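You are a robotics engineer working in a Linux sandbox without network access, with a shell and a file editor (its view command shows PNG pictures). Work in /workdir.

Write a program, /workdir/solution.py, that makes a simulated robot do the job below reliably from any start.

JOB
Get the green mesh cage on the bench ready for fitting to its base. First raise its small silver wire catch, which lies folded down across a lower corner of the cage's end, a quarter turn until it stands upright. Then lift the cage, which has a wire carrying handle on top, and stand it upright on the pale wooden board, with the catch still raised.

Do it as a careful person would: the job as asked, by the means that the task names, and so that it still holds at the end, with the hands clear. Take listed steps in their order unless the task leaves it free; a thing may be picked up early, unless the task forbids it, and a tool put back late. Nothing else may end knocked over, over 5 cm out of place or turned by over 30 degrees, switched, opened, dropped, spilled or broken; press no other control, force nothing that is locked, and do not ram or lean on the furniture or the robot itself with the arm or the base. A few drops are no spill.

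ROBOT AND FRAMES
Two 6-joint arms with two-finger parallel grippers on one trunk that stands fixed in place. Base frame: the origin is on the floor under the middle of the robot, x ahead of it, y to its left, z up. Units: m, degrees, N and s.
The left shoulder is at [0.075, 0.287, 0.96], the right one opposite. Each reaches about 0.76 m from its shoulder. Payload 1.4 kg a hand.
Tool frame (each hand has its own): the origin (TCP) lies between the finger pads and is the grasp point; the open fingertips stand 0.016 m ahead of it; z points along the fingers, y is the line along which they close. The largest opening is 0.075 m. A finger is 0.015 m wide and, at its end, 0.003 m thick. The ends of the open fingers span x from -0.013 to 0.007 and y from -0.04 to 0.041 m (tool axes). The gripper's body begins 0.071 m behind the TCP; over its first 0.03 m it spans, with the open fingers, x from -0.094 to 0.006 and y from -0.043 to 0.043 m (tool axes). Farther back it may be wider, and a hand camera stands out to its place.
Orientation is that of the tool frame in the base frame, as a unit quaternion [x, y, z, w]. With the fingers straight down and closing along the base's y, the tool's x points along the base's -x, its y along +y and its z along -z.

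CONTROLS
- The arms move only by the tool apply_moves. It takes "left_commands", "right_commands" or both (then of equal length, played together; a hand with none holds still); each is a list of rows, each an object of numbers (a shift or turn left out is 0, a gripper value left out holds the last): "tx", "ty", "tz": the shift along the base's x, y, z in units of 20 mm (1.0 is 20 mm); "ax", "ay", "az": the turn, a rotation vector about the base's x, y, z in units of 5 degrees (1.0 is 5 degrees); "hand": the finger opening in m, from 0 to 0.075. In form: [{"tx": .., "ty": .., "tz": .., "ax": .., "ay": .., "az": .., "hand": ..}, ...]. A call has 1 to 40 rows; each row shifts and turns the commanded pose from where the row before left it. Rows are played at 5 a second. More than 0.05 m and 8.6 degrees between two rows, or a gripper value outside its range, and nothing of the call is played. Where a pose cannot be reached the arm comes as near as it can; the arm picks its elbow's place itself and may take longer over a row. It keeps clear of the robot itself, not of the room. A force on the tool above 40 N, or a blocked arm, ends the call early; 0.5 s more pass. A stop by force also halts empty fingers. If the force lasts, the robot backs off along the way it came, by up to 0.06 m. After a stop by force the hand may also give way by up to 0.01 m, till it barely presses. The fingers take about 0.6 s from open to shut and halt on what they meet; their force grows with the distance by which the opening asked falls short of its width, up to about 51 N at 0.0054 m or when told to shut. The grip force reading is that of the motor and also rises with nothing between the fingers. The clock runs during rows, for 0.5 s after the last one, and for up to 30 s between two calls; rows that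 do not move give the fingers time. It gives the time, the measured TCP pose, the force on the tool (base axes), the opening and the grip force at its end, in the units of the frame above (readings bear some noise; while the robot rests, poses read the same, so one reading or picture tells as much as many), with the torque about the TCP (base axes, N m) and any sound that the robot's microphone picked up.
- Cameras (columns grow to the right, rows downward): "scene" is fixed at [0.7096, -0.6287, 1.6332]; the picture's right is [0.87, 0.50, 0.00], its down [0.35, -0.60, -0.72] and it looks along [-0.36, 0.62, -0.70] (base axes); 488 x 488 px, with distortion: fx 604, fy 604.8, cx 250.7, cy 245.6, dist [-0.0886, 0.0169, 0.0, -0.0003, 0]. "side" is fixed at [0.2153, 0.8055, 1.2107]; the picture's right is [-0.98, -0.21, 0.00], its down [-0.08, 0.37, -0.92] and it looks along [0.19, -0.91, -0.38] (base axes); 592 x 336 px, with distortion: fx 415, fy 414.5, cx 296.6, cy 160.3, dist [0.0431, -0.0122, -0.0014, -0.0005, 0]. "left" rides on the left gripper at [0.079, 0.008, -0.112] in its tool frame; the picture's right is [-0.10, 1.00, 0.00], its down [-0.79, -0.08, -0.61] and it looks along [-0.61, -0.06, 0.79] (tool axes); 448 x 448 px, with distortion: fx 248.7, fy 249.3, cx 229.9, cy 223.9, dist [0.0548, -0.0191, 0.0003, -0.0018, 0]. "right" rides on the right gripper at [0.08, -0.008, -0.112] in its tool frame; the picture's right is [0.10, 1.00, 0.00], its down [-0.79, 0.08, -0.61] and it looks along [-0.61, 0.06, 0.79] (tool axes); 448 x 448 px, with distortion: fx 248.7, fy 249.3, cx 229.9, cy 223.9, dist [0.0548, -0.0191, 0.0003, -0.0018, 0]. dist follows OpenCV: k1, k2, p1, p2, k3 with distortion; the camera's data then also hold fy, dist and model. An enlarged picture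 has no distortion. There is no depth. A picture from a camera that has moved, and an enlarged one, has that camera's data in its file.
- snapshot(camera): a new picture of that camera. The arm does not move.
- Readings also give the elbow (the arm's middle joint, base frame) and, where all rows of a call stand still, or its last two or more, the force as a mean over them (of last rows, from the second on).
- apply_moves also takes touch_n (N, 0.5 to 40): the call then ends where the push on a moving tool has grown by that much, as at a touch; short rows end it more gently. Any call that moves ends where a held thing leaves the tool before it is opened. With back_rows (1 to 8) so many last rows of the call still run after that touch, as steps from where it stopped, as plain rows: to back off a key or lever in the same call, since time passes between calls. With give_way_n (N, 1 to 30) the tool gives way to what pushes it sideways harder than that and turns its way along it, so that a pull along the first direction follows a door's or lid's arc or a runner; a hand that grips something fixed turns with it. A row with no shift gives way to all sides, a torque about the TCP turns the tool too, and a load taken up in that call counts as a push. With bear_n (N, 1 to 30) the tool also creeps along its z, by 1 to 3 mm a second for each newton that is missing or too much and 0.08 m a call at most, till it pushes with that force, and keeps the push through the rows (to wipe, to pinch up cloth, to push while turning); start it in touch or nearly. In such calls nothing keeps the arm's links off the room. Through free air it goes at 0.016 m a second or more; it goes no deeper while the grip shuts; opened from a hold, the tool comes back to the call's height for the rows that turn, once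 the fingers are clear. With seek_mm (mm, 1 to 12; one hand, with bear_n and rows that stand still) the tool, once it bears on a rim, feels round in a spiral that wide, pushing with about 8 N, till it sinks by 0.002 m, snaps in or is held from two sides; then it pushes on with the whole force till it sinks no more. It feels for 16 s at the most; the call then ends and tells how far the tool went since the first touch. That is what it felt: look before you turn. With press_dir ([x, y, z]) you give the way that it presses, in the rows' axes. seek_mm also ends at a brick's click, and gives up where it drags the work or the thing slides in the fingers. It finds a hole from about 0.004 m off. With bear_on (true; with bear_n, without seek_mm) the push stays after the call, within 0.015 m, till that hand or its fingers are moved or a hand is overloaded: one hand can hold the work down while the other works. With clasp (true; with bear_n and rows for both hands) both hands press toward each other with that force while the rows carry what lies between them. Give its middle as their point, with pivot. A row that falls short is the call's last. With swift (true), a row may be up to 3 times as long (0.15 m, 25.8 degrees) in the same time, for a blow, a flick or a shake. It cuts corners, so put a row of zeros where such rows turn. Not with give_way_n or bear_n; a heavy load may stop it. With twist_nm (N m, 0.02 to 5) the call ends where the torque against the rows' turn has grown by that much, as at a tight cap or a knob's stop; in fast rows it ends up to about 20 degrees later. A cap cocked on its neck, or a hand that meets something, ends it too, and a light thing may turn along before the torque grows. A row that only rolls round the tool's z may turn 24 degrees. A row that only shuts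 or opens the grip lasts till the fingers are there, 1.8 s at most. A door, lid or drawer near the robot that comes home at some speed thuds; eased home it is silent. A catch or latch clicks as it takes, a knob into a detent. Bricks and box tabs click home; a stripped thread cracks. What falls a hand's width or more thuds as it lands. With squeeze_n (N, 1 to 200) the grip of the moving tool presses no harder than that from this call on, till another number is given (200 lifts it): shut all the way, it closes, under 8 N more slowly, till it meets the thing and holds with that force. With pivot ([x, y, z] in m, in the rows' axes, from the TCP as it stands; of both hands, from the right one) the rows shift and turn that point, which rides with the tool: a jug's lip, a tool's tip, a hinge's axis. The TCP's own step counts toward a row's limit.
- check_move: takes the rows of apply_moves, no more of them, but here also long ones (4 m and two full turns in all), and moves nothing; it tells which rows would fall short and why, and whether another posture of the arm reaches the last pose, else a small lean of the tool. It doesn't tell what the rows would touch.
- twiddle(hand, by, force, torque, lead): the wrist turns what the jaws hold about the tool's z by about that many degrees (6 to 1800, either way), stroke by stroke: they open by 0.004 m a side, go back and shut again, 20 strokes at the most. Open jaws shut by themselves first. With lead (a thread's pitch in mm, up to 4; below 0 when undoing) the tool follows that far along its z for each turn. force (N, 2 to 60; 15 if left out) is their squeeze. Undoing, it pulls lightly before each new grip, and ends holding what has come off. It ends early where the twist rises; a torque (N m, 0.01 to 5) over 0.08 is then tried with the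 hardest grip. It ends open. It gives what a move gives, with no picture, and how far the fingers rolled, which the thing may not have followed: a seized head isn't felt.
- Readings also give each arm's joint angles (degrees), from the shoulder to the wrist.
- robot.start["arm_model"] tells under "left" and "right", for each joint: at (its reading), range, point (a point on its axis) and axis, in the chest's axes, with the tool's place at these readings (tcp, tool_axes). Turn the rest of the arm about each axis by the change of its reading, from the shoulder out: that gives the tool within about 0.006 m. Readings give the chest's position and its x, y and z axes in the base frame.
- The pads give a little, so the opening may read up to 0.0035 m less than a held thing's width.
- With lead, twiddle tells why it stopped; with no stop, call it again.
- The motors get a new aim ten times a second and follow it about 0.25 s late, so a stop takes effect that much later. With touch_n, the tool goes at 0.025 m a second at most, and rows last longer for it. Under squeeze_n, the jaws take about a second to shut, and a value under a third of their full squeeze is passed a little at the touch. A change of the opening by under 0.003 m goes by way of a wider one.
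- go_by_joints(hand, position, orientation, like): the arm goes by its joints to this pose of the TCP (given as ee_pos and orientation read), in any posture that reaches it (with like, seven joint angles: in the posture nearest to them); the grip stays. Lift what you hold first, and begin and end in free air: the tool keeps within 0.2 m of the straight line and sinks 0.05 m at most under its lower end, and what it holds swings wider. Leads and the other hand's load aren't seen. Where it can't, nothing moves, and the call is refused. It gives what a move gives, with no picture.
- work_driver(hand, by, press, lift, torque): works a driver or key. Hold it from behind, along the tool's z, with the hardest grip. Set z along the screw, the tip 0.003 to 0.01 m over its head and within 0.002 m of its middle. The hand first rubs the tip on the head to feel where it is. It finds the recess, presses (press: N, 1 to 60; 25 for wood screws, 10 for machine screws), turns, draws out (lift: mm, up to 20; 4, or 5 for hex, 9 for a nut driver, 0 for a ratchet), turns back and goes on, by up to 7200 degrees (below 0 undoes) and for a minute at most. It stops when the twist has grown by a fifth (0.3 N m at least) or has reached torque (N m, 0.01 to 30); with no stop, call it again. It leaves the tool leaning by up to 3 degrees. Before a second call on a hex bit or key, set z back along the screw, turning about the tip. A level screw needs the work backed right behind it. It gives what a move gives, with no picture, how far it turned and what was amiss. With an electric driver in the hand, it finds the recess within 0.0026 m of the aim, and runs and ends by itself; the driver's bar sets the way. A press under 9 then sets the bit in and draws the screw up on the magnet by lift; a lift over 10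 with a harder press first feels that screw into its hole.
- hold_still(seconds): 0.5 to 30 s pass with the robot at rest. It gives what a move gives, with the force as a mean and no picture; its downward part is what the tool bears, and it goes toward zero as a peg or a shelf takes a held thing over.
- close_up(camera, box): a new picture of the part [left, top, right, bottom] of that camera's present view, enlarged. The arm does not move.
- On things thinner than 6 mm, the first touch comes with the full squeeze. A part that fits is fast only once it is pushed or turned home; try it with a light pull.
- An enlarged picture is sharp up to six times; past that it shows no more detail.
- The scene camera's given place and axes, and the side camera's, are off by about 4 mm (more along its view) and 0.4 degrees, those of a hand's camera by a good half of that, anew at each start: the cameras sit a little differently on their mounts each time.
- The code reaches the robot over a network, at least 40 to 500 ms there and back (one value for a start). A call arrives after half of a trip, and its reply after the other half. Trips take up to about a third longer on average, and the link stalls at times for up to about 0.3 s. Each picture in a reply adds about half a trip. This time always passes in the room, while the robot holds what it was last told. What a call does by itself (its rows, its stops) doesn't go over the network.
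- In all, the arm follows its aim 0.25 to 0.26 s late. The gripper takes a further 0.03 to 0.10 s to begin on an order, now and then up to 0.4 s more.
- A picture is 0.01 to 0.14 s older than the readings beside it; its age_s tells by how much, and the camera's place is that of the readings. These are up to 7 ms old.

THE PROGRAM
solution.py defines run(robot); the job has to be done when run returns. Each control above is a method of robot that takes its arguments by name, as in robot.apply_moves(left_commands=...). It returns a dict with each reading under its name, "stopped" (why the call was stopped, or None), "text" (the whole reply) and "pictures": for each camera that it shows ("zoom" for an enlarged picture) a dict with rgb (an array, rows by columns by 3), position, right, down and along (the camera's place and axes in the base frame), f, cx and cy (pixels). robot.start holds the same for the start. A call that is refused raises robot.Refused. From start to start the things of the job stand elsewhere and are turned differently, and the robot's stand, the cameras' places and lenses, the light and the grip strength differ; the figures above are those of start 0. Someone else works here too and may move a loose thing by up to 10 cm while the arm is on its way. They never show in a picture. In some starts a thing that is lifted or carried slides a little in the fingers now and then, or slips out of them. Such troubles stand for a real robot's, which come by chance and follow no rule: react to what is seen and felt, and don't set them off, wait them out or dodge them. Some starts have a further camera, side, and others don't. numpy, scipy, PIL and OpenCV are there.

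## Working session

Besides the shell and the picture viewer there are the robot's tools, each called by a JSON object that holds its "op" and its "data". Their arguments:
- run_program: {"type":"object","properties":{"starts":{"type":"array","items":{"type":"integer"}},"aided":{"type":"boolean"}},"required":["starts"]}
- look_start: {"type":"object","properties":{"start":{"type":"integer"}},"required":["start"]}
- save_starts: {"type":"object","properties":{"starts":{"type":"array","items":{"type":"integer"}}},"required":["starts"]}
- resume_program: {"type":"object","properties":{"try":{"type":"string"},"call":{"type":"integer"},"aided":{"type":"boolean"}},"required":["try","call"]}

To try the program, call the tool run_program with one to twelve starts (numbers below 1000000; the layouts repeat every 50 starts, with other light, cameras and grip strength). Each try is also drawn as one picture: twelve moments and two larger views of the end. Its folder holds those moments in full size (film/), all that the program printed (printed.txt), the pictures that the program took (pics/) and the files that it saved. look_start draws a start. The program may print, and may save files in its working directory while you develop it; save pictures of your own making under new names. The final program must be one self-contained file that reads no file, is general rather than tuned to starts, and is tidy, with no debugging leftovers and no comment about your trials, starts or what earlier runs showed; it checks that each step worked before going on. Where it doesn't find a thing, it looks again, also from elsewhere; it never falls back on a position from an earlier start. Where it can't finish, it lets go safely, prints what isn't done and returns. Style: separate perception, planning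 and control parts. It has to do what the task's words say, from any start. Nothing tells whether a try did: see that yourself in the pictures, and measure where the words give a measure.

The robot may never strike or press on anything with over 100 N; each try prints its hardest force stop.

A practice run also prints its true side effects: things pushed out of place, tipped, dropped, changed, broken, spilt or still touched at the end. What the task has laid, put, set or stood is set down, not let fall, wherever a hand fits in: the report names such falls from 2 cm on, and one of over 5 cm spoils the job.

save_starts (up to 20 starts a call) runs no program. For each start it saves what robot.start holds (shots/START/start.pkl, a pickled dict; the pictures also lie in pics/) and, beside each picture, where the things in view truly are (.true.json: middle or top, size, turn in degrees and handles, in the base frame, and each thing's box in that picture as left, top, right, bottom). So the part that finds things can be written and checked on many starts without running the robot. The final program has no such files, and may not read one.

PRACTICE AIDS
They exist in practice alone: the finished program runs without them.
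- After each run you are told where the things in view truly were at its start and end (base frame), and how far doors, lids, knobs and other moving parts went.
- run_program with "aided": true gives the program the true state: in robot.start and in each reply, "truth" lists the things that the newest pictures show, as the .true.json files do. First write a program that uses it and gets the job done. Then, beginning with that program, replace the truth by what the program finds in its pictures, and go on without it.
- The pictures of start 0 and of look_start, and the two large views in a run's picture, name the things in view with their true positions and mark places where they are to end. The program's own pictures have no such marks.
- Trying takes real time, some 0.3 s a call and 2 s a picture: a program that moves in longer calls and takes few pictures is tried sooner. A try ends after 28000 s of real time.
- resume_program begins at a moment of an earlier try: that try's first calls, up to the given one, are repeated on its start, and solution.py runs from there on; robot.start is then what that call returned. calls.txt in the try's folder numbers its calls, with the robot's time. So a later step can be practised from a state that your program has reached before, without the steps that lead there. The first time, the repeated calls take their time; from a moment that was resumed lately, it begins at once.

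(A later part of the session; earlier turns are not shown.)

```bash
cd /workdir && cat src/60_control.py src/70_job.py
```

```text
# ======================================================================================
# Control
# ======================================================================================

class Setback(Exception):
    """A step did not work out; the job is taken up again from a fresh look."""


class Arm:
    """One arm. Moves are sent as steps from where it is read to be, which takes up its sag."""

    def __init__(self, robot, side):
        self.robot, self.side = robot, side
        self.model = ArmModel(robot.start, side)
        self.note(robot.start)
        view = View(robot.start["pictures"][side])
        self.mount = Mount(inverse(self.tool) @ view.camera)
        self.mount.learn(view, self.opening)

    def note(self, reply):
        self.tool = pose(Rotation.from_quat(reply[self.side + "_orientation"]).as_matrix(),
                         reply[self.side + "_ee_pos"])
        self.opening = reply[self.side + "_opening"]

    def bodies(self):
        """The corners of convex bodies that cover the arm as it stands."""
        ball = 0.036 * unit(list(itertools.product((-1, 0, 1), repeat=3)))
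        shoulder, elbow, pitch_joint, wrist = self.model.solve(self.tool)[1]
        forearm = pitch_joint - elbow
        crook = elbow + 0.06 * unit(np.cross(forearm, np.cross(elbow - shoulder, forearm)))
        links = [np.vstack([joint + ball for joint in link])
                 for link in ((shoulder, elbow), (elbow, crook, pitch_joint), (pitch_joint, wrist))]
        camera = (self.tool @ self.mount.pose)[:3, 3] + ball / 2
        return links + [camera] + [apply(self.tool, part) for part in gripper_parts(self.opening)]

    def play(self, rows, **options):
        for first in range(0, len(rows), 40):
            try:
                reply = self.robot.apply_moves(**{self.side + "_commands": rows[first:first + 40]}, **options)
            except self.robot.Refused as refusal:
                raise Setback(f"a move of the {self.side} arm was refused: {refusal}") from refusal
            self.note(reply)
            if reply["stopped"]:
                raise Setback(f"the {self.side} arm stopped: {reply['stopped']}")

    def follow(self, path, step, step_turn):
        """Move through the poses, by at most step and step_turn a row, easing in and out."""
        path = [self.tool] + list(path)
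        effort = np.cumsum([0] + [max(np.divide(distance(a, b), (step, step_turn))) + 1e-9
                                  for a, b in zip(path, path[1:])])
        count = int(effort[-1]) + 2
        strides = np.r_[0.5, np.ones(count - 2), 0.5]
        places = np.interp(np.cumsum(strides) / strides.sum() * effort[-1], effort, np.arange(len(path)))
        rows, last = [], self.tool
        for place in places:
            index = min(int(place), len(path) - 2)
            here = blend(path[index], path[index + 1], place - index)
            shift, rotvec = gap(last, here)
            rows.append(dict(zip(("tx", "ty", "tz", "ax", "ay", "az"), map(float, (*shift / 0.02, *rotvec / 5)))))
            last = here
        self.play(rows + [{}])

    def move(self, tool, step=0.008):
        self.follow([tool], step, 4)

    def settle(self, tool, step, tolerance):
        """Move to the pose, and nudge on for as long as the joints' friction holds the hand off it."""
        for _ in range(7):
            self.move(tool, step)
            if distance(self.tool, tool)[0] < tolerance:
                break

    def rise(self, layer):
        """Draw the hand straight up out of a layer, as far as the arm goes that way."""
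        path = shifted(self.tool, np.outer(np.arange(1, 16) * 0.01, Z))
        useful = ((hand_room(path, [layer], self.opening) < 0.01)
                  & (self.model.slack(path) > min(self.model.slack(self.tool) - 1, 3)))
        if useful[0]:
            self.move(path[np.logical_and.accumulate(useful)][-1], 0.025)

    def travel(self, goal, boxes):
        path = plan_transit(self.model, self.tool, goal, boxes, self.opening)
        if path is None:
            raise Setback(f"the {self.side} arm has no free path")
        self.follow(path, 0.04, 8)

    def open(self, width):
        self.play([{"hand": width}, {}, {}])

    def shut(self, squeeze):
        self.play([{"hand": 0.0}, {}, {}], squeeze_n=squeeze)

    def look(self, learn=False):
        """A view from the hand camera, placed by the arm's reading, without the gripper."""
        picture = self.robot.snapshot(camera=self.side)["pictures"][self.side]
        if learn:
            self.mount.learn(View(picture), self.opening)
        return self.mount.view(picture, self.tool, self.opening)


UPRIGHT = 84.0
MOST_STEPS = 16
TAB_SQUEEZE, HANDLE_SQUEEZE = 12, 200
FACE_WIDTHS, EDGE_WIDTHS, HANDLE_WIDTHS = (0.0005, 0.0035), (0.005, 0.0095), (0.0012, 0.007)
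BENCH_LAYER = Box(pose(), (0.2, -1, 0), (1, 1, BENCH_Z + 0.13))


class Job:
    """What is known of the bench, and the steps that change it."""

    def __init__(self, robot):
        self.robot = robot
        self.arms = {side: Arm(robot, side) for side in ("left", "right")}
        self.models = {side: arm.model for side, arm in self.arms.items()}
        self.cameras = [Camera(robot, name, self.arms.values())
                        for name in ("scene", "side") if name in robot.start["pictures"]]
        self.cage = self.board = self.ground = None
        self.sighted = {}  # the cage as each hand camera last saw it, in the frame of that arm's readings
        self.angle = 0.0
        self.failed_strokes, self.failed_carries = [], []
        self.deliveries = self.second_thoughts = 0

    # ---------------------------------------------------------------- looking

    def cage_for(self, side):
        return self.sighted.get(side, self.cage)

    def obstacles(self, side):
        if self.cage is None:
            return STAND + [BENCH_LAYER]
        return STAND + [board_box(self.board)] + cage_boxes(self.cage_for(side))

    def floor_under(self, cage):
        over = self.board is not None and (np.abs(apply(inverse(self.board), cage[:3, 3])[:2]) < BOARD_HALF).all()
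        return BOARD_TOP if over else BENCH_Z

    def rest_arms(self, but=None):
        for side, arm in self.arms.items():
            if arm is not but and distance(arm.tool, rest_pose(arm.model))[0] > 0.04:
                arm.rise(BENCH_LAYER)
                arm.travel(rest_pose(arm.model), self.obstacles(side))

    def viewpoints(self):
        """The fixed cameras together and then, for as long as more are asked for, a hand's camera."""
        yield self.cameras
        for side, arm in self.arms.items():
            self.rest_arms(but=arm)
            for lookout in lookout_poses(arm.model):
                arm.travel(lookout, STAND + [BENCH_LAYER])
                yield [Camera(self.robot, side)]

    def locate_cage(self, cameras, cage):
        """The cage's pose by the best of the cameras, if not given, and the cameras that see it.

        A camera that sees the cage for the first time is calibrated on it."""
        sightings = {}
        for camera in cameras:
            known = [sighting.cage for sighting in sightings.values()] + [cage, self.cage]
            sighting = camera.find_cage([former for former in known if former is not None][:1], not sightings)
            if sighting:
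                sightings[camera] = sighting
        for camera in sorted(sightings, key=lambda each: (not each.calibrated, -sightings[each].worth)):
            found = sightings[camera].cage
            if not camera.calibrated and cage is not None and distance(found, cage)[1] < 10:
                camera.calibrate(found, cage)
            elif not camera.calibrated:
                found = camera.level(found, self.floor_under(found))
            cage = found if cage is None else cage
        return cage, list(sightings)

    def locate_board(self, camera, cage):
        """The board's pose: under the cage if that stands raised, else bare; or None."""
        if self.board is None:
            return camera.find_board(cage, 0.5)
        if cage_corners(cage)[:, 2].min() > BOARD_TOP - 0.007:
            return covered_board(self.board, camera.sight_board([self.board, at_height(cage, BOARD_TOP)])[0])
        board = camera.find_board(self.board, 0.15)
        if board_box(self.board).distance(apply(cage, FOOTPRINT)).min() < 0.01:
            return covered_board(self.board, camera.sight_board([self.board])[0] if board is None else board)
        return board

    def survey(self):
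        """With the arms out of the way, find the cage and the board and read the catch's angle."""
        self.rest_arms()
        cage = board = None
        for cameras in self.viewpoints():
            cage, witnesses = self.locate_cage(cameras, cage)
            self.check_catch([camera.catch_scores(cage) for camera in witnesses])
            for camera in dict.fromkeys(cameras + self.cameras):
                if board is None and cage is not None and camera.calibrated:
                    board = self.locate_board(camera, cage)
            if board is not None:
                break
        self.rest_arms()
        if board is None:
            raise Setback(f"the {'cage' if cage is None else 'board'} was not found")
        if self.cage is None or np.abs(cage_corners(self.cage) - cage_corners(cage)).max() > 0.03:
            self.failed_strokes = []
        self.cage, self.board, self.sighted = cage, board, {}
        if self.ground is None:
            self.ground = free_ground(cage, board)

    def check_catch(self, scores):
        """Let far cameras overrule the catch's believed angle; each time that takes more evidence."""
        scores = [score for score in scores if score is not None and score.max() > CATCH_SEEN]
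        if scores:
            angle = judge_catch(np.mean(scores, 0), self.angle, 0.06 + 0.04 * self.second_thoughts)
            self.second_thoughts += angle != self.angle
            self.angle = angle

    def glimpse(self, arm, doubt=None, learn=False):
        """The hand camera's view if that shows the cage where it was, or within doubt of it; or None."""
        view, guess = arm.look(learn), self.cage_for(arm.side)
        cage = fit_cage(view, guess, doubt, 7) if doubt else follow_cage(view, guess)
        if cage is None or (doubt and cage_evidence(view, cage) < SEEN):
            return None
        self.sighted[arm.side] = cage
        return view

    def sight(self, arm, doubt=None, learn=False):
        view = self.glimpse(arm, doubt, learn)
        if view is None:
            raise Setback(f"the {arm.side} hand's camera does not see the cage where it should be")
        return view

    def overlook(self):
        """The cage's pose near the known one, by the fixed camera that sees it best; or None."""
        best, best_worth = None, 0
        for camera in self.cameras:
            if camera.calibrated and best_worth < CLEARLY_SEEN:
                sighting = camera.sight_cage(self.cage)
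                if sighting.is_sound(SEEN) and sighting.worth > best_worth:
                    best, best_worth = sighting.cage, sighting.worth
        return best

    def watch_cage(self, arm):
        """Measure how the cage hangs in the fingers, and where it is over the bench."""
        expected = self.sighted[arm.side]
        in_hand = self.glimpse(arm) is not None
        self.cage = self.cage @ inverse(expected) @ self.sighted[arm.side]
        seen = self.overlook()
        if seen is not None:
            self.cage = seen
        elif not in_hand:
            raise Setback("the cage has swung in the fingers")

    def watch_board(self):
        """Look for the board again, and return how it has moved."""
        for camera in self.cameras:
            board = camera.find_board(self.board, 0.15)
            if board is not None:
                board = covered_board(self.board, board)
                motion, self.board = board @ inverse(self.board), board
                return motion
        return pose()

    # ---------------------------------------------------------------- reaching

    def poise(self, arm, grip, way, opening):
        """Bring the open jaws near a grip, given in the cage's frame, and find the cage from there."""
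        self.rest_arms(but=arm)
        if arm.opening > 0.05:
            arm.look(learn=True)
        arm.open(opening)
        for _ in range(2):
            cage, boxes = self.cage_for(arm.side), self.obstacles(arm.side)
            arm.travel(plan_standoff(arm.model, arm.mount.pose, cage, grip, way, boxes, opening), boxes)
            view = self.sight(arm, doubt=0.03, learn=True)
            miss = distance(cage @ grip, self.sighted[arm.side] @ grip)[0]
            if miss < 0.02:
                return view
            seen = self.overlook()
            if miss > 0.035 if seen is None else distance(seen, self.cage)[0] > 0.015:
                break
        raise Setback("the cage is not where it was")

    def close_in(self, arm, grip, way):
        """Steer the open jaws onto the grip by the hand's camera, in shrinking steps."""
        on_the_way = between(inverse(self.sighted[arm.side]) @ arm.tool, shifted(grip, way), 0.05, 10)
        stops = [(target, 0.02) for target in on_the_way[:-1]]
        stops += [(on_the_way[-1], 0.005), (shifted(grip, way / 3), 0.003), (grip, 0.002)]
        for target, tolerance in stops:
            for _ in range(4):
                aim = self.sighted[arm.side] @ target
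                arm.settle(aim, min(2 * tolerance, 0.012), 0.8 * tolerance)
                self.sight(arm, learn=tolerance > 0.004)
                if distance(aim, self.sighted[arm.side] @ target)[0] > 0.016:
                    raise Setback("the cage is not where it was")
                miss = np.abs(gap(target, inverse(self.sighted[arm.side]) @ arm.tool)[0]).max()
                if miss < tolerance:
                    break
            if miss > 2 * tolerance:
                raise Setback(f"the {arm.side} hand does not get to its grip")

    def let_go(self, arm, way, opening):
        arm.open(opening)
        arm.move(shifted(arm.tool, self.cage_for(arm.side)[:3, :3] @ way * 1.4))

    # ---------------------------------------------------------------- the catch

    def next_stroke(self, least_slack, ready=None):
        strokes = plan_strokes(self.models, self.cage, self.board, self.angle, least_slack,
                               self.sighted, ready, self.failed_strokes)[1]
        return strokes[0] if strokes else None

    def face_catch(self, arm, pinch):
        """Poise the hand before the catch and read the catch's angle from there."""
        view = self.poise(arm, pinch.tool(self.angle), OFF_TAB, PINCH_OPENING)
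        self.angle = judge_catch(catch_scores(view, self.sighted[arm.side]), self.angle, 0.05)

    def feel_catch(self, arm, pinch, doubt=None):
        """Check that the jaws hold the tab, and tell the catch's angle from where they are."""
        low, high = FACE_WIDTHS if pinch.by_faces else EDGE_WIDTHS
        if not low < arm.opening < high:
            raise Setback("the jaws do not hold the catch")
        if self.glimpse(arm, doubt):
            self.angle = pinch.angle(inverse(self.sighted[arm.side]) @ arm.tool, self.angle)

    def twist(self, arm, stroke):
        """Swing the held tab up to the stroke's end."""
        for _ in range(3):
            path = twist_path(self.sighted[arm.side], arm.tool, stroke.end - self.angle)
            path = path[np.minimum.accumulate(arm.model.slack(path)) > 0]
            if not len(path):
                break
            self.angle += gap(arm.tool, path[-1])[1] @ self.sighted[arm.side][:3, 1]
            arm.follow(path, 0.004, 4)
            self.feel_catch(arm, stroke.pinch, doubt=0.015)
            if self.angle > stroke.end - 5:
                break

    def make_stroke(self, arm, stroke):
        try:
            self.close_in(arm, stroke.pinch.tool(self.angle), OFF_TAB)
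            arm.shut(TAB_SQUEEZE)
            self.feel_catch(arm, stroke.pinch)
            self.twist(arm, stroke)
        finally:
            self.let_go(arm, OFF_TAB, PINCH_OPENING)
        if self.angle >= UPRIGHT:
            self.face_catch(arm, stroke.pinch)

    def raise_catch(self):
        """Raise the catch stroke by stroke, planning anew whenever a hand camera has had a look."""
        ready = None
        for _ in range(10):
            stroke = self.next_stroke(2.0, ready)
            if stroke is None:
                self.failed_strokes.append(ready)
                raise Setback("the catch is out of reach")
            arm = self.arms[stroke.side]
            try:
                if ready and (ready.side, ready.pinch) == (stroke.side, stroke.pinch):
                    self.make_stroke(arm, stroke)
                    ready = None
                else:
                    self.face_catch(arm, stroke.pinch)
                    ready = stroke
            except Setback:
                self.failed_strokes.append(stroke)
                raise
            if self.angle >= UPRIGHT:
                return

    # ---------------------------------------------------------------- carrying

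    def holds_handle(self, arm):
        return HANDLE_WIDTHS[0] < arm.opening < HANDLE_WIDTHS[1]

    def tote(self, arm, goal, step=0.015):
        """Move the held cage to a pose, and look where it has got to."""
        cage, tool = self.cage, arm.tool
        offset = apply(self.sighted[arm.side], HANDLE) - apply(cage, HANDLE)
        hold = inverse(shifted(cage, offset)) @ tool
        path = shifted(np.array(between(cage, goal, 0.01, 3)), offset) @ hold
        if arm.model.slack(path).min() < min(arm.model.slack(tool), 0) - 1:
            raise Setback(f"the {arm.side} arm cannot take the cage there")
        try:
            arm.follow(path, step, 4)
        finally:
            self.cage = shifted(arm.tool @ inverse(hold), -offset)
            self.sighted = {arm.side: arm.tool @ inverse(tool) @ self.sighted[arm.side]}
        if not self.holds_handle(arm):
            raise Setback("the cage has left the fingers")
        self.watch_cage(arm)

    def lift(self, arm):
        """Raise the held cage, level, until it would clear the board."""
        for _ in range(4):
            if cage_corners(self.cage)[:, 2].min() > CARRY_HEIGHT - 0.009:
                return
            self.tote(arm, at_height(self.cage, CARRY_HEIGHT + LOAD_SAG), 0.008)

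    def fly(self, arm, goal):
        """Take the held cage to just above the goal, checking it on the way."""
        if np.abs(cage_corners(self.cage) - cage_corners(goal))[:, :2].max() > 0.02:
            for station in between(at_height(self.cage, CARRY_HEIGHT), at_height(goal, CARRY_HEIGHT), 0.1, 30):
                self.lift(arm)
                self.tote(arm, station)

    def land(self, arm, goal):
        """Line the held cage up over the goal and lower it until it stands."""
        for height in (0.013, 0.007):
            for _ in range(4):
                self.tote(arm, shifted(goal, height * Z), 0.005)
                if np.abs(cage_corners(self.cage) - cage_corners(goal))[:, :2].max() < height / 2:
                    break
        below, heights = at_height(self.cage, goal[2, 3] - 0.002), [np.inf, self.cage[2, 3]]
        for _ in range(4):
            self.tote(arm, below, 0.003)
            heights.append(self.cage[2, 3])
            if heights[-1] < goal[2, 3] + 0.002 or heights[-3] - heights[-1] < 0.001:
                break

    def deliver(self, arm, goal):
        """Take the held cage to the goal, which moves along with the board if it lies on that."""
        follows_board = self.floor_under(goal) > BENCH_Z
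        for _ in range(3):
            self.fly(arm, goal)
            motion = self.watch_board()
            goal = motion @ goal if follows_board else goal
            if np.linalg.norm((goal - self.cage)[:2, 3]) < 0.03:
                break
        self.land(arm, goal)

    def put_back(self, arm, origin):
        """Set the held cage down where it came from or, failing that, where it is."""
        try:
            self.deliver(arm, origin)
        except Setback:
            if self.holds_handle(arm):
                height = self.floor_under(self.cage) + np.hypot(HANDLE[2], CAGE_HALF[0])
                arm.move(shifted(arm.tool, min(height - apply(self.cage, HANDLE)[2], 0) * Z), 0.003)

    def carry(self, goal):
        """Take the cage by its handle and stand it at the goal."""
        plan = plan_carry(self.models, self.cage, [goal], self.failed_carries)
        arm, way, origin = self.arms[plan.side], way_out(plan.hold), self.cage
        try:
            self.poise(arm, plan.hold, way, HOLD_OPENING)
            self.close_in(arm, plan.hold, way)
            arm.shut(HANDLE_SQUEEZE)
            if not self.holds_handle(arm):
                raise Setback("the jaws do not hold the handle")
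            self.watch_cage(arm)
            self.lift(arm)
            if distance(self.sighted[arm.side] @ plan.hold, arm.tool)[0] > 0.012:
                raise Setback("the handle has slid toward the fingertips")
            self.deliver(arm, goal)
        except Setback:
            self.failed_carries.append(plan)
            if self.holds_handle(arm):
                self.put_back(arm, origin)
            raise
        finally:
            self.let_go(arm, way, HOLD_OPENING)

    # ---------------------------------------------------------------- the whole

    def is_placed(self):
        """Whether the cage stands level on the board; a wider overhang passes once it was redone."""
        if self.cage is None:
            return False
        corners = apply(inverse(self.board), cage_corners(self.cage))
        overhang = (np.abs(corners[:, :2]) - BOARD_HALF).max()
        return (tilt_of(self.cage) < 2.5 and corners[:, 2].min() > -0.008
                and overhang < (0.003 if self.deliveries < 3 else 0.012))

    def left_to_do(self):
        needs = {"the catch is not raised": self.angle < UPRIGHT,
                 "the cage does not stand on the board": not self.is_placed()}
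        return [need for need, open_still in needs.items() if open_still]

    def advance(self):
        """Do the next thing that is needed."""
        if self.angle >= UPRIGHT:
            goal = plan_delivery(self.models, self.cage, self.board, self.ground)
            self.deliveries += 1
        elif self.next_stroke(4.5 + 1.5 * len(self.failed_strokes) ** 2):
            self.raise_catch()
            return
        else:
            print("The catch is out of reach where the cage stands; turning the cage to face an arm.")
            goal = plan_staging(self.models, self.cage, self.board, self.ground, self.angle)
        if goal is None:
            raise Setback("no arm can carry the cage from where it stands")
        self.carry(goal)


def attempt(action):
    try:
        action()
    except Setback as setback:
        print(f"Setback: {setback}.")
        return False
    return True


def run(robot):
    job = Job(robot)
    for steps_left in reversed(range(MOST_STEPS + 1)):
        surveyed = any(attempt(job.survey) for _ in range(3))
        if not (surveyed and job.left_to_do() and steps_left):
            break
        attempt(job.advance)
    undone = job.left_to_do() + ([] if surveyed else ["the last look at the bench failed"])
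    print(f"Not done: {'; '.join(undone)}." if undone else "Done: the catch is raised and the cage is on the board.")
```

```bash
cd /workdir && cat src/30_arm.py src/35_room.py src/40_strokes.py src/45_carry.py
```

```text
# ======================================================================================
# Planning
# ======================================================================================

class ArmModel:
    """Closed-form kinematics of one arm: swivel, three pitch joints, wrist yaw and roll."""

    def __init__(self, start, side):
        model = start["arm_model"][side]
        joints = [0, 1, 3, 4, 5, 6]
        chest = np.array(start["chest position"], float)
        point = np.array(model["point"])[joints] + chest
        axis = np.array(model["axis"])[joints]
        at = np.array(model["at"])[joints]
        self.side = side
        self.limits = np.array(model["range"])[joints]
        self.mirror = np.sign(axis[0, 2])
        self.base = np.array([point[0, 0], point[0, 1], point[1, 2]])
        self.offset = np.linalg.norm(point[1] - self.base)
        self.upper = np.linalg.norm(point[2] - point[1])
        self.fore = np.linalg.norm(point[3] - point[2])
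        outward = unit(point[1] - self.base)
        forearm = point[3] - point[2]
        self.bend = np.degrees(np.arctan2(forearm @ outward, forearm[2])) - at[1] - at[2]
        wrist = point[5] + axis[5] * ((point[4] - point[5]) @ axis[5])
        self.link = np.linalg.norm(wrist - point[3])
        tool = Rotation.from_quat(start[side + "_orientation"]).as_matrix()
        self.wrist_in_tool = tool.T @ (wrist - chest - np.array(model["tcp"]))

    def solve(self, tools):
        """For tool poses: joint angles, the chain (shoulder, elbow, pitch joint, wrist) and slack.

        The slack is what is left to the nearest joint limit or to the stretched arm, in degrees."""
        wrist = tools[..., :3, :3] @ self.wrist_in_tool + tools[..., :3, 3]
        outward = unit((wrist - self.base) * [1, 1, 0])
        across = np.cross(Z, outward)
        ahead = tools[..., :3, 2]
        link = unit(ahead - across * dot(ahead, across)[..., None])
        shoulder = self.base + self.offset * outward
        pitch_joint = wrist - self.link * link
        span = pitch_joint - shoulder
        cosine = np.clip((dot(span, span) - self.upper ** 2 - self.fore ** 2)
                         / (2 * self.upper * self.fore), -1, 1)
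        fold = np.arccos(cosine)
        lean = (np.arctan2(dot(span, outward), span[..., 2])
                - np.arctan2(self.fore * np.sin(fold), self.upper + self.fore * cosine))
        under = np.cross(across, link)
        swivel, lean_deg, fold_deg, pitch, yaw, roll = np.degrees([
            np.arctan2(outward[..., 1], outward[..., 0]), lean, fold,
            np.arctan2(dot(link, outward), link[..., 2]) % (2 * np.pi), np.arcsin(dot(ahead, across)),
            np.arctan2(-dot(under, tools[..., :3, 1]), dot(under, tools[..., :3, 0]))])
        elbow_angle = fold_deg - self.bend
        angles = np.stack([self.mirror * swivel, lean_deg, elbow_angle, pitch - lean_deg - elbow_angle,
                           90 - self.mirror * yaw, self.mirror * roll], -1)
        elbow = shoulder + self.upper * (np.sin(lean)[..., None] * outward + np.cos(lean)[..., None] * Z)
        slack = np.minimum(np.minimum(angles - self.limits[:, 0], self.limits[:, 1] - angles).min(-1),
                           500 * (self.upper + self.fore - np.linalg.norm(span, axis=-1)) - 2)
        return angles, np.stack([shoulder, elbow, pitch_joint, wrist], -2), slack

    def forward(self, angles):
        """The tool poses at these joint angles."""
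        swivel, lean, elbow, pitch, yaw, roll = np.radians(np.moveaxis(angles, -1, 0))[..., None]
        swivel, yaw, roll = self.mirror * swivel, self.mirror * (np.pi / 2 - yaw), self.mirror * roll
        outward = np.cos(swivel) * X + np.sin(swivel) * Y
        across = np.cross(Z, outward)
        upper, fore, link = (np.sin(a) * outward + np.cos(a) * Z
                             for a in (lean, lean + elbow + np.radians(self.bend), lean + elbow + pitch))
        ahead, under = np.cos(yaw) * link + np.sin(yaw) * across, np.cross(across, link)
        x = np.cos(roll) * under + np.sin(roll) * np.cross(ahead, under)
        rotation = np.stack([x, np.cross(ahead, x), ahead], -1)
        wrist = self.base + self.offset * outward + self.upper * upper + self.fore * fore + self.link * link
        return pose(rotation, wrist - rotation @ self.wrist_in_tool)

    def slack(self, tools):
        return self.solve(tools)[2]


def hand_spheres(opening):
    """Spheres (x, y, z, radius) that cover the gripper and its camera, in the tool frame."""
    spheres = []
    for z, back, thick in FINGER_SECTIONS:
        spheres += [(x, way * (opening / 2 + thick), z, 0) for way in (-1, 1)
                    for x in np.linspace(back, 0.0065, 2 if z >= 0 else 3)]
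    spheres += [(x, y, z, 0) for x in (-0.094, -0.044, 0.0065) for y in (-0.046, 0, 0.046)
                for z in (-0.062, -0.09)]
    spheres += [(-0.044, 0, z, 0.032) for z in (-0.12, -0.16)]
    spheres += [(0.089, 0, -0.122, 0.02), (0.055, 0, -0.122, 0.012), (0.025, 0, -0.122, 0.012)]
    return np.array(spheres)


class Box:
    def __init__(self, frame, low, high):
        self.into = inverse(frame @ pose(position=np.add(low, high) / 2))
        self.half = np.subtract(high, low) / 2

    def distance(self, points):
        flat = self.into[:3, :3] @ points.reshape(-1, 3).T + self.into[:3, 3:]
        beyond = np.abs(flat) - self.half[:, None]
        outside = np.sqrt((np.maximum(beyond, 0) ** 2).sum(0))
        return (outside + np.minimum(beyond.max(0), 0)).reshape(points.shape[:-1])


STAND = [Box(pose(), (-0.1, -0.43, 0.8), (0.165, 0.43, 0.9)),
         Box(pose(), (-0.08, -0.04, 0.8), (0.0, 0.04, 2.0))]
BACK_OF_BENCH = Box(pose(), (0.62, -1, 0), (2, 1, BENCH_Z + 0.2))  # other things may stand there


def cage_boxes(cage):
    """The cage's body, its pull, its handle and the surface that it stands on."""
    return [Box(cage, (-0.065, -0.119, 0), (0.065, 0.115, 0.1035)),
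            Box(cage, (-0.021, -0.14, 0.024), (0.021, -0.118, 0.027)),
            Box(cage, (-0.002, -0.041, 0.1), (0.002, 0.041, 0.136)),
            Box(cage, (-1, -1, -1), (1, 1, 0))]


def board_box(board):
    return Box(board, *BOARD_BLOCK)


def hand_room(tools, boxes, opening):
    """The room to spare between the hand and the boxes; parts far from the fingertips need more."""
    spheres = hand_spheres(opening)
    points = spheres[:, :3] @ np.swapaxes(tools[..., :3, :3], -1, -2) + tools[..., None, :3, 3]
    needed = spheres[:, 3] + 0.003 + 0.04 * np.linalg.norm(spheres[:, :3], axis=1)
    return (np.min([box.distance(points) for box in boxes], 0) - needed).min(-1)


def arm_room(chains, boxes):
    """The room to spare between forearm and wrist and the boxes."""
    shares = np.array([(0, 0.5, 0.5, 0), (0, 0.25, 0.75, 0), (0, 0, 1, 0), (0, 0, 0, 1)])
    return np.min([box.distance(shares @ chains) for box in boxes], 0).min(-1) - 0.065


def plan_transit(model, start, goal, boxes, opening):
    """Tool poses along a smooth path in the joints that gives the boxes a wide berth, or None."""
    ends = np.array([start, goal])
    first, last = model.solve(ends)[0]
    spare = np.minimum(hand_room(ends, boxes, opening), 0.035) - 0.003
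    low, high = np.minimum(model.limits[:, 0] + 6, np.minimum(first, last)), np.maximum(
        model.limits[:, 1] - 6, np.maximum(first, last))

    def joints(bulge, count):
        share = np.linspace(0, 1, count)[:, None]
        return np.clip(first + share * (last - first) + 4 * share * (1 - share) * bulge, low, high)

    random = np.random.default_rng(0)
    for size in (0, 3, 6, 10, 15, 20, 30, 45):
        bulges = random.normal(size=(24 if size else 1, 1, 6)) * size
        tools = model.forward(joints(bulges, 24))
        away = np.linalg.norm(tools[..., None, :3, 3] - ends[:, :3, 3], axis=-1)
        wanted = np.minimum((spare + 0.15 * away).min(-1), 0.04)
        room = np.minimum(hand_room(tools, boxes, opening) - wanted,
                          arm_room(model.solve(tools)[1], boxes) + 0.01).min(-1)
        if room.max() >= 0:
            return list(model.forward(joints(bulges[room.argmax()], 200)))
    return None


RAISED = 92.0
PINCH_OPENING = 0.02
OFF_TAB = -0.018 * Y
TAB_IN_TOOL = np.array([0.0, 0.0, 0.0095])
FINGERTIP_CORNERS = np.array([(-0.005, 0, 0.016), (0.0065, 0, 0.016)])


@dataclasses.dataclass(frozen=True)
class Pinch:
    """A way to hold the tab of the catch: by its faces (skew 0) or by its edges (skew near -90).

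    The hand twists with the catch, as a push sideways would slide the light cage along."""
    skew: float
    pitch: float
    camera_below: bool

    @property
    def by_faces(self):
        return self.skew == 0

    def tool(self, angles):
        """The tool's poses in the cage's frame with the catch at these angles."""
        rotation = turn(-X * self.pitch) @ turn(Y * 180 * self.camera_below) @ np.column_stack([Z, X, Y])
        rotation = turn(Y * self.skew) @ rotation
        position = -X * CATCH_LENGTH - rotation @ TAB_IN_TOOL
        position[1] = -0.0035 - (FINGERTIP_CORNERS @ rotation[1]).max()
        return pose(turn(np.multiply.outer(angles, Y)), CATCH_PIVOT) @ pose(rotation, position)

    def angle(self, tool, expected):
        """The catch's angle, given the pose in the cage's frame of the tool that holds its tab."""
        angles = expected + np.arange(-40, 40, 0.5)
        strips = turn(np.outer(angles, Y)) @ -X
        if self.by_faces:
            return angles[np.abs(strips @ tool[:3, 1]).argmax()]
        return angles[np.abs((CATCH_PIVOT + CATCH_LENGTH * strips - tool[:3, 3]) @ tool[:3, 1]).argmin()]


PINCHES = [Pinch(skew, pitch, pitch < 45) for skew in (0, -98, -90, -84)
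           for pitch in (26, 33, 40, 50, 56, 63, 70, 77, 85)]
Stroke = collections.namedtuple("Stroke", "side pinch end")


@functools.lru_cache
def pinch_table(angle):
    """Angles on the way up; for each pinch the poses on and before the tab, and how awkward they are.

    A low camera sees less of the cage than a high one, and least when it leans toward the pull."""
    angles = np.linspace(angle, RAISED, max(2, round((RAISED - angle) / 5) + 1))
    tools = np.array([pinch.tool(angles) for pinch in PINCHES])
    tools = np.stack([tools, shifted(tools, -0.025 * Y)], 2)
    room = hand_room(tools, cage_boxes(pose()), PINCH_OPENING).min(-1)
    awkward = np.array([abs(wrap(pinch.skew, 90)) / 20
                        + pinch.camera_below * (0.15 + np.maximum(-40 - pinch.skew - angles, 0) / 15)
                        for pinch in PINCHES])
    return angles, tools, np.where((room > 0) & (awkward < 1.6), awkward + 0.2 * (room < 0.002), np.inf)


def plan_strokes(models, cage, board, angle, least_slack, sighted=(), ready=None, failed=()):
    """The cost and the strokes that best raise the catch from this angle; (inf, []) if none do.

    sighted holds the cage's pose in the readings of those arms that have seen it. To begin with,
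    the stroke that an arm is ready for is more welcome, and those that have failed are less so."""
    angles, tools, awkward = pinch_table(angle)
    boxes = STAND + [board_box(board), BACK_OF_BENCH]
    strain = {}
    for side, model in models.items():
        known = sighted[side] if side in sighted else cage
        _, chains, slack = model.solve(known @ tools)
        chains, slack = apply(cage @ inverse(known), chains), slack.min(-1)
        free = np.isfinite(awkward) & (slack > least_slack)
        if free.any():
            free[free] = np.minimum(hand_room(cage @ tools[free], boxes, PINCH_OPENING),
                                    arm_room(chains[free], boxes + cage_boxes(cage))).min(-1) > 0
        strain[side] = np.where(free, 8 / np.clip(slack, 1, 25) + awkward, np.inf)
    best = {len(angles) - 1: [(0.0, [])]}
    for begin in reversed(range(len(angles) - 1)):
        best[begin] = []
        for side in models:
            worst = np.maximum.accumulate(strain[side][:, begin:], 1) + 1
            for stroke, bias in [(ready, -0.7)] + [(stroke, 0.3) for stroke in failed]:
                if begin == 0 and stroke and stroke.side == side:
                    worst[PINCHES.index(stroke.pinch)] += bias
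            best[begin].append(min(
                ((worst[:, end - begin].min() + cost + bool(rest and rest[0].side != side),
                  [Stroke(side, PINCHES[worst[:, end - begin].argmin()], angles[end])] + rest)
                 for end in range(begin + 1, len(angles)) for cost, rest in best[end]),
                key=lambda plan: plan[0]))
    cost, strokes = min(best[0], key=lambda plan: plan[0])
    return cost, strokes if np.isfinite(cost) else []


def share_in_sight(cameras, cage):
    """For poses of a hand camera, roughly how much of the cage it sees past the gripper."""
    local = (apply(cage, SPARSE_MESH.points[::23]) - cameras[:, None, :3, 3]) @ cameras[:, :3, :3]
    u, v = np.moveaxis(local[..., :2] / np.maximum(local[..., 2:], 0.01), -1, 0)
    return ((np.abs(u) < 0.85) & (np.abs(v) < 0.85) & (v < np.maximum(-0.12, 1.3 * np.abs(u) - 0.25))).mean(1)


def plan_standoff(model, mount, cage, grip, way, boxes, opening):
    """A pose back along way from the grip that has a good view and room for an unchecked move."""
    rear = -(grip @ mount)[:3, 2] * [1, 1, 0]
    shifts = np.array([back * unit(way) + up * Z + side * unit(np.cross(way, Z)) + away * rear
                       for back in (0.007, 0.02, 0.035) for up in (0, 0.025, 0.05, 0.07, 0.09)
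                       for side in (-0.025, 0, 0.025) for away in (0, 0.04, 0.08)])
    gate = shifted(grip, way)
    tools = cage @ shifted(gate, shifts)
    room = np.min([hand_room(cage @ shifted(gate, share * shifts), boxes, opening) / share
                   for share in (0.3, 0.6, 1)], 0)
    merit = (np.minimum(room, 0.035) + 0.3 * np.minimum(tools[:, 2, 3], BENCH_Z + 0.125)
             + 0.05 * share_in_sight(tools @ mount, cage) + 0.01 * np.minimum(model.slack(tools), 5)
             + 0.5 * np.minimum(hand_room(tools, [BACK_OF_BENCH], opening), 0)
             - 0.1 * np.linalg.norm(shifts, axis=1))
    return tools[merit.argmax()]


def twist_path(cage, tool, by):
    """Tool poses that swing a held tab about the catch's pivot, easing rather than pressing the cage."""
    shares = np.linspace(0, 1, 13)[1:]
    pivot = cage @ pose(position=CATCH_PIVOT)
    path = pivot @ pose(turn(np.outer(shares * by, Y))) @ inverse(pivot) @ tool
    return shifted(path, np.outer(np.sin(np.pi * shares), Z) * min(abs(by) / 45, 1) * 0.002)


def lookout_poses(model):
    """Poses from which the hand's camera overlooks the bench."""
    return model.forward(np.array([(swivel, -5, 95, 70, 90, 0) for swivel in (20.0, 45.0)]))


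def rest_pose(model):
    """The arm drawn in and swung out to its own side."""
    return model.forward(np.array([-70.0, 0.0, 90.0, 75.0, 90.0, 0.0]))


CARRY_HEIGHT = BENCH_Z + 0.031
LOAD_SAG = 0.005
HOLD_OPENING = 0.024
WIRE_IN_TOOL = np.array([-0.008, 0.0, -0.005])
GOOD_SLACK = 7.0
FOOTPRINT = Wires(chain((-0.065, 0.115, 0), (0.065, 0.115, 0), (0.073, -0.135, 0), (-0.065, -0.135, 0),
                        (-0.065, 0.115, 0)), 0.015).points
Carry = collections.namedtuple("Carry", "slack side hold goal")


def handle_hold(roll, pitch, half):
    """The tool's pose in the cage's frame with the handle's straight part deep between its jaws."""
    upright = turn(X * pitch) @ np.column_stack([-Y, -X, -Z])
    position = -upright @ WIRE_IN_TOOL
    position[2] = max(position[2], -0.022 - (FINGERTIP_CORNERS @ upright[2]).min())
    return pose(turn(Y * roll) @ turn(Z * half), HANDLE) @ pose(upright, position)


HOLDS = np.array([handle_hold(roll, pitch, half) for roll in range(-45, 46, 15)
                  for pitch in (-22, -11, 0, 14, 28, 42, 56) for half in (0, 180)])
HOLDS = HOLDS[hand_room(HOLDS, cage_boxes(pose())[:1], HOLD_OPENING) > 0.001]
HOLD_TILTS = np.degrees(np.arccos(-HOLDS[:, 2, 2]))


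def way_out(hold):
    """The shift, in the cage's frame, by which the open jaws come off the handle."""
    return -0.03 * unit(hold[:3, 2] * [1, 0.3, 1])


def carry_slack(model, holds, cage, goal):
    """For each hold, the arm's least slack while it takes the cage to the goal."""
    lifted, above = at_height(cage, CARRY_HEIGHT), at_height(goal, CARRY_HEIGHT)
    stations = np.array([cage, goal, lifted] + between(lifted, above, 0.06, 15))
    tools = stations[:, None] @ holds
    return np.where(hand_room(tools, STAND, HOLD_OPENING) > 0.01, model.slack(tools), -90).min(0)


def plan_carry(models, cage, goals, failed=()):
    """The best arm, hold and goal for taking the cage to one of the goals in one go.

    Holds like those of the failed carries are less welcome."""
    options = []
    for (side, model), goal in itertools.product(models.items(), goals):
        slack = carry_slack(model, HOLDS, cage, goal)
        merit = np.minimum(slack, 16) - (HOLD_TILTS / 27) ** 2 - abs(wrap(yaw_of(goal) - yaw_of(cage))) / 40
        for carry in failed:
            merit -= (carry.side == side) * 2 * np.maximum(1 - np.linalg.norm(HOLDS - carry.hold, axis=(1, 2)), 0)
        options.append((merit.max(), Carry(slack[merit.argmax()], side, HOLDS[merit.argmax()], goal)))
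    return max(options, key=lambda option: option[0])[1]


def seats(board):
    """The two poses in which the cage stands wholly on the board."""
    return [board, board @ pose(turn(Z * 180))]


def free_ground(cage, board):
    """The outline of the part of the bench that the two things, and the gap between them, take up."""
    points = np.vstack([apply(cage, FOOTPRINT), apply(board, BOARD_CORNERS)])
    return ConvexHull(points[:, :2]).equations


def resting_places(cage, board, ground):
    """Poses on the bench where the cage can be put down for a while, and the cost of each."""
    ticks = np.arange(-8, 9) * 0.025
    x, y, yaw = np.array(list(itertools.product(ticks, ticks, np.arange(-165, 181, 15)))).T
    places = pose(turn(np.outer(yaw + yaw_of(cage), Z)),
                  np.column_stack([x + cage[0, 3], y + cage[1, 3], np.full_like(x, BENCH_Z)]))
    rims = FOOTPRINT @ np.swapaxes(places[:, :3, :3], 1, 2) + places[:, None, :3, 3]
    beyond = (rims[..., :2] @ ground[:, :2].T + ground[:, 2]).max((1, 2))
    middle = (places[:, :2, 3] @ ground[:, :2].T + ground[:, 2]).max(1)
    keep = (beyond < 0.08) & (middle < -0.04) & (board_box(board).distance(rims).min(1) > 0.025)
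    cost = 12 * np.maximum(beyond, 0) + 2 * np.hypot(x, y) + np.abs(yaw) / 250
    return places[keep], cost[keep]


def linking_slack(models, cages, places):
    """For each cage pose and place, the slack of the best hold that suits both."""
    return np.max([np.minimum(model.slack(np.array(cages)[:, None, None] @ HOLDS),
                              model.slack(places[:, None] @ HOLDS)).max(-1) for model in models.values()], 0)


def plan_staging(models, cage, board, ground, angle):
    """A nearby place on the bench where the catch can be reached and the cage be taken, or None."""
    places, costs = resting_places(cage, board, ground)
    reachable = linking_slack(models, [cage], places)[0]
    costs = costs + 0.1 * np.maximum(12 - reachable, 0)
    best, best_cost = None, np.inf
    for index in np.argsort(costs):
        if costs[index] + 2.6 > best_cost:
            break
        shift, turned = distance(cage, places[index])
        if reachable[index] < 3 or (shift < 0.02 and turned < 10):
            continue
        cost = costs[index] + plan_strokes(models, places[index], board, angle, GOOD_SLACK + 4)[0]
        if cost < best_cost and plan_carry(models, cage, [places[index]]).slack >= 3:
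            best, best_cost = places[index], cost
    return best


def plan_delivery(models, cage, board, ground):
    """A seat on the board or, if no arm gets the cage there in one go, a place on the way; or None."""
    direct = plan_carry(models, cage, seats(board))
    if direct.slack >= GOOD_SLACK:
        return direct.goal
    places, costs = resting_places(cage, board, ground)
    askew = board @ pose(turn(np.outer(np.arange(0, 360, 15), Z)))
    places, costs = np.concatenate([places, askew]), np.r_[costs, np.ones(len(askew))]
    there, *onward = linking_slack(models, [cage] + seats(board), places)
    merit = np.minimum(np.minimum(there, np.max(onward, 0)), 14) - 5 * costs - 100 * (there < 3)
    for index in np.argsort(-merit)[:30]:
        first = plan_carry(models, cage, [places[index]])
        second = plan_carry(models, places[index], seats(board))
        if first.slack >= 3 and min(first.slack, second.slack) > direct.slack + 2:
            return first.goal
    return direct.goal if direct.slack > 0 else None
```

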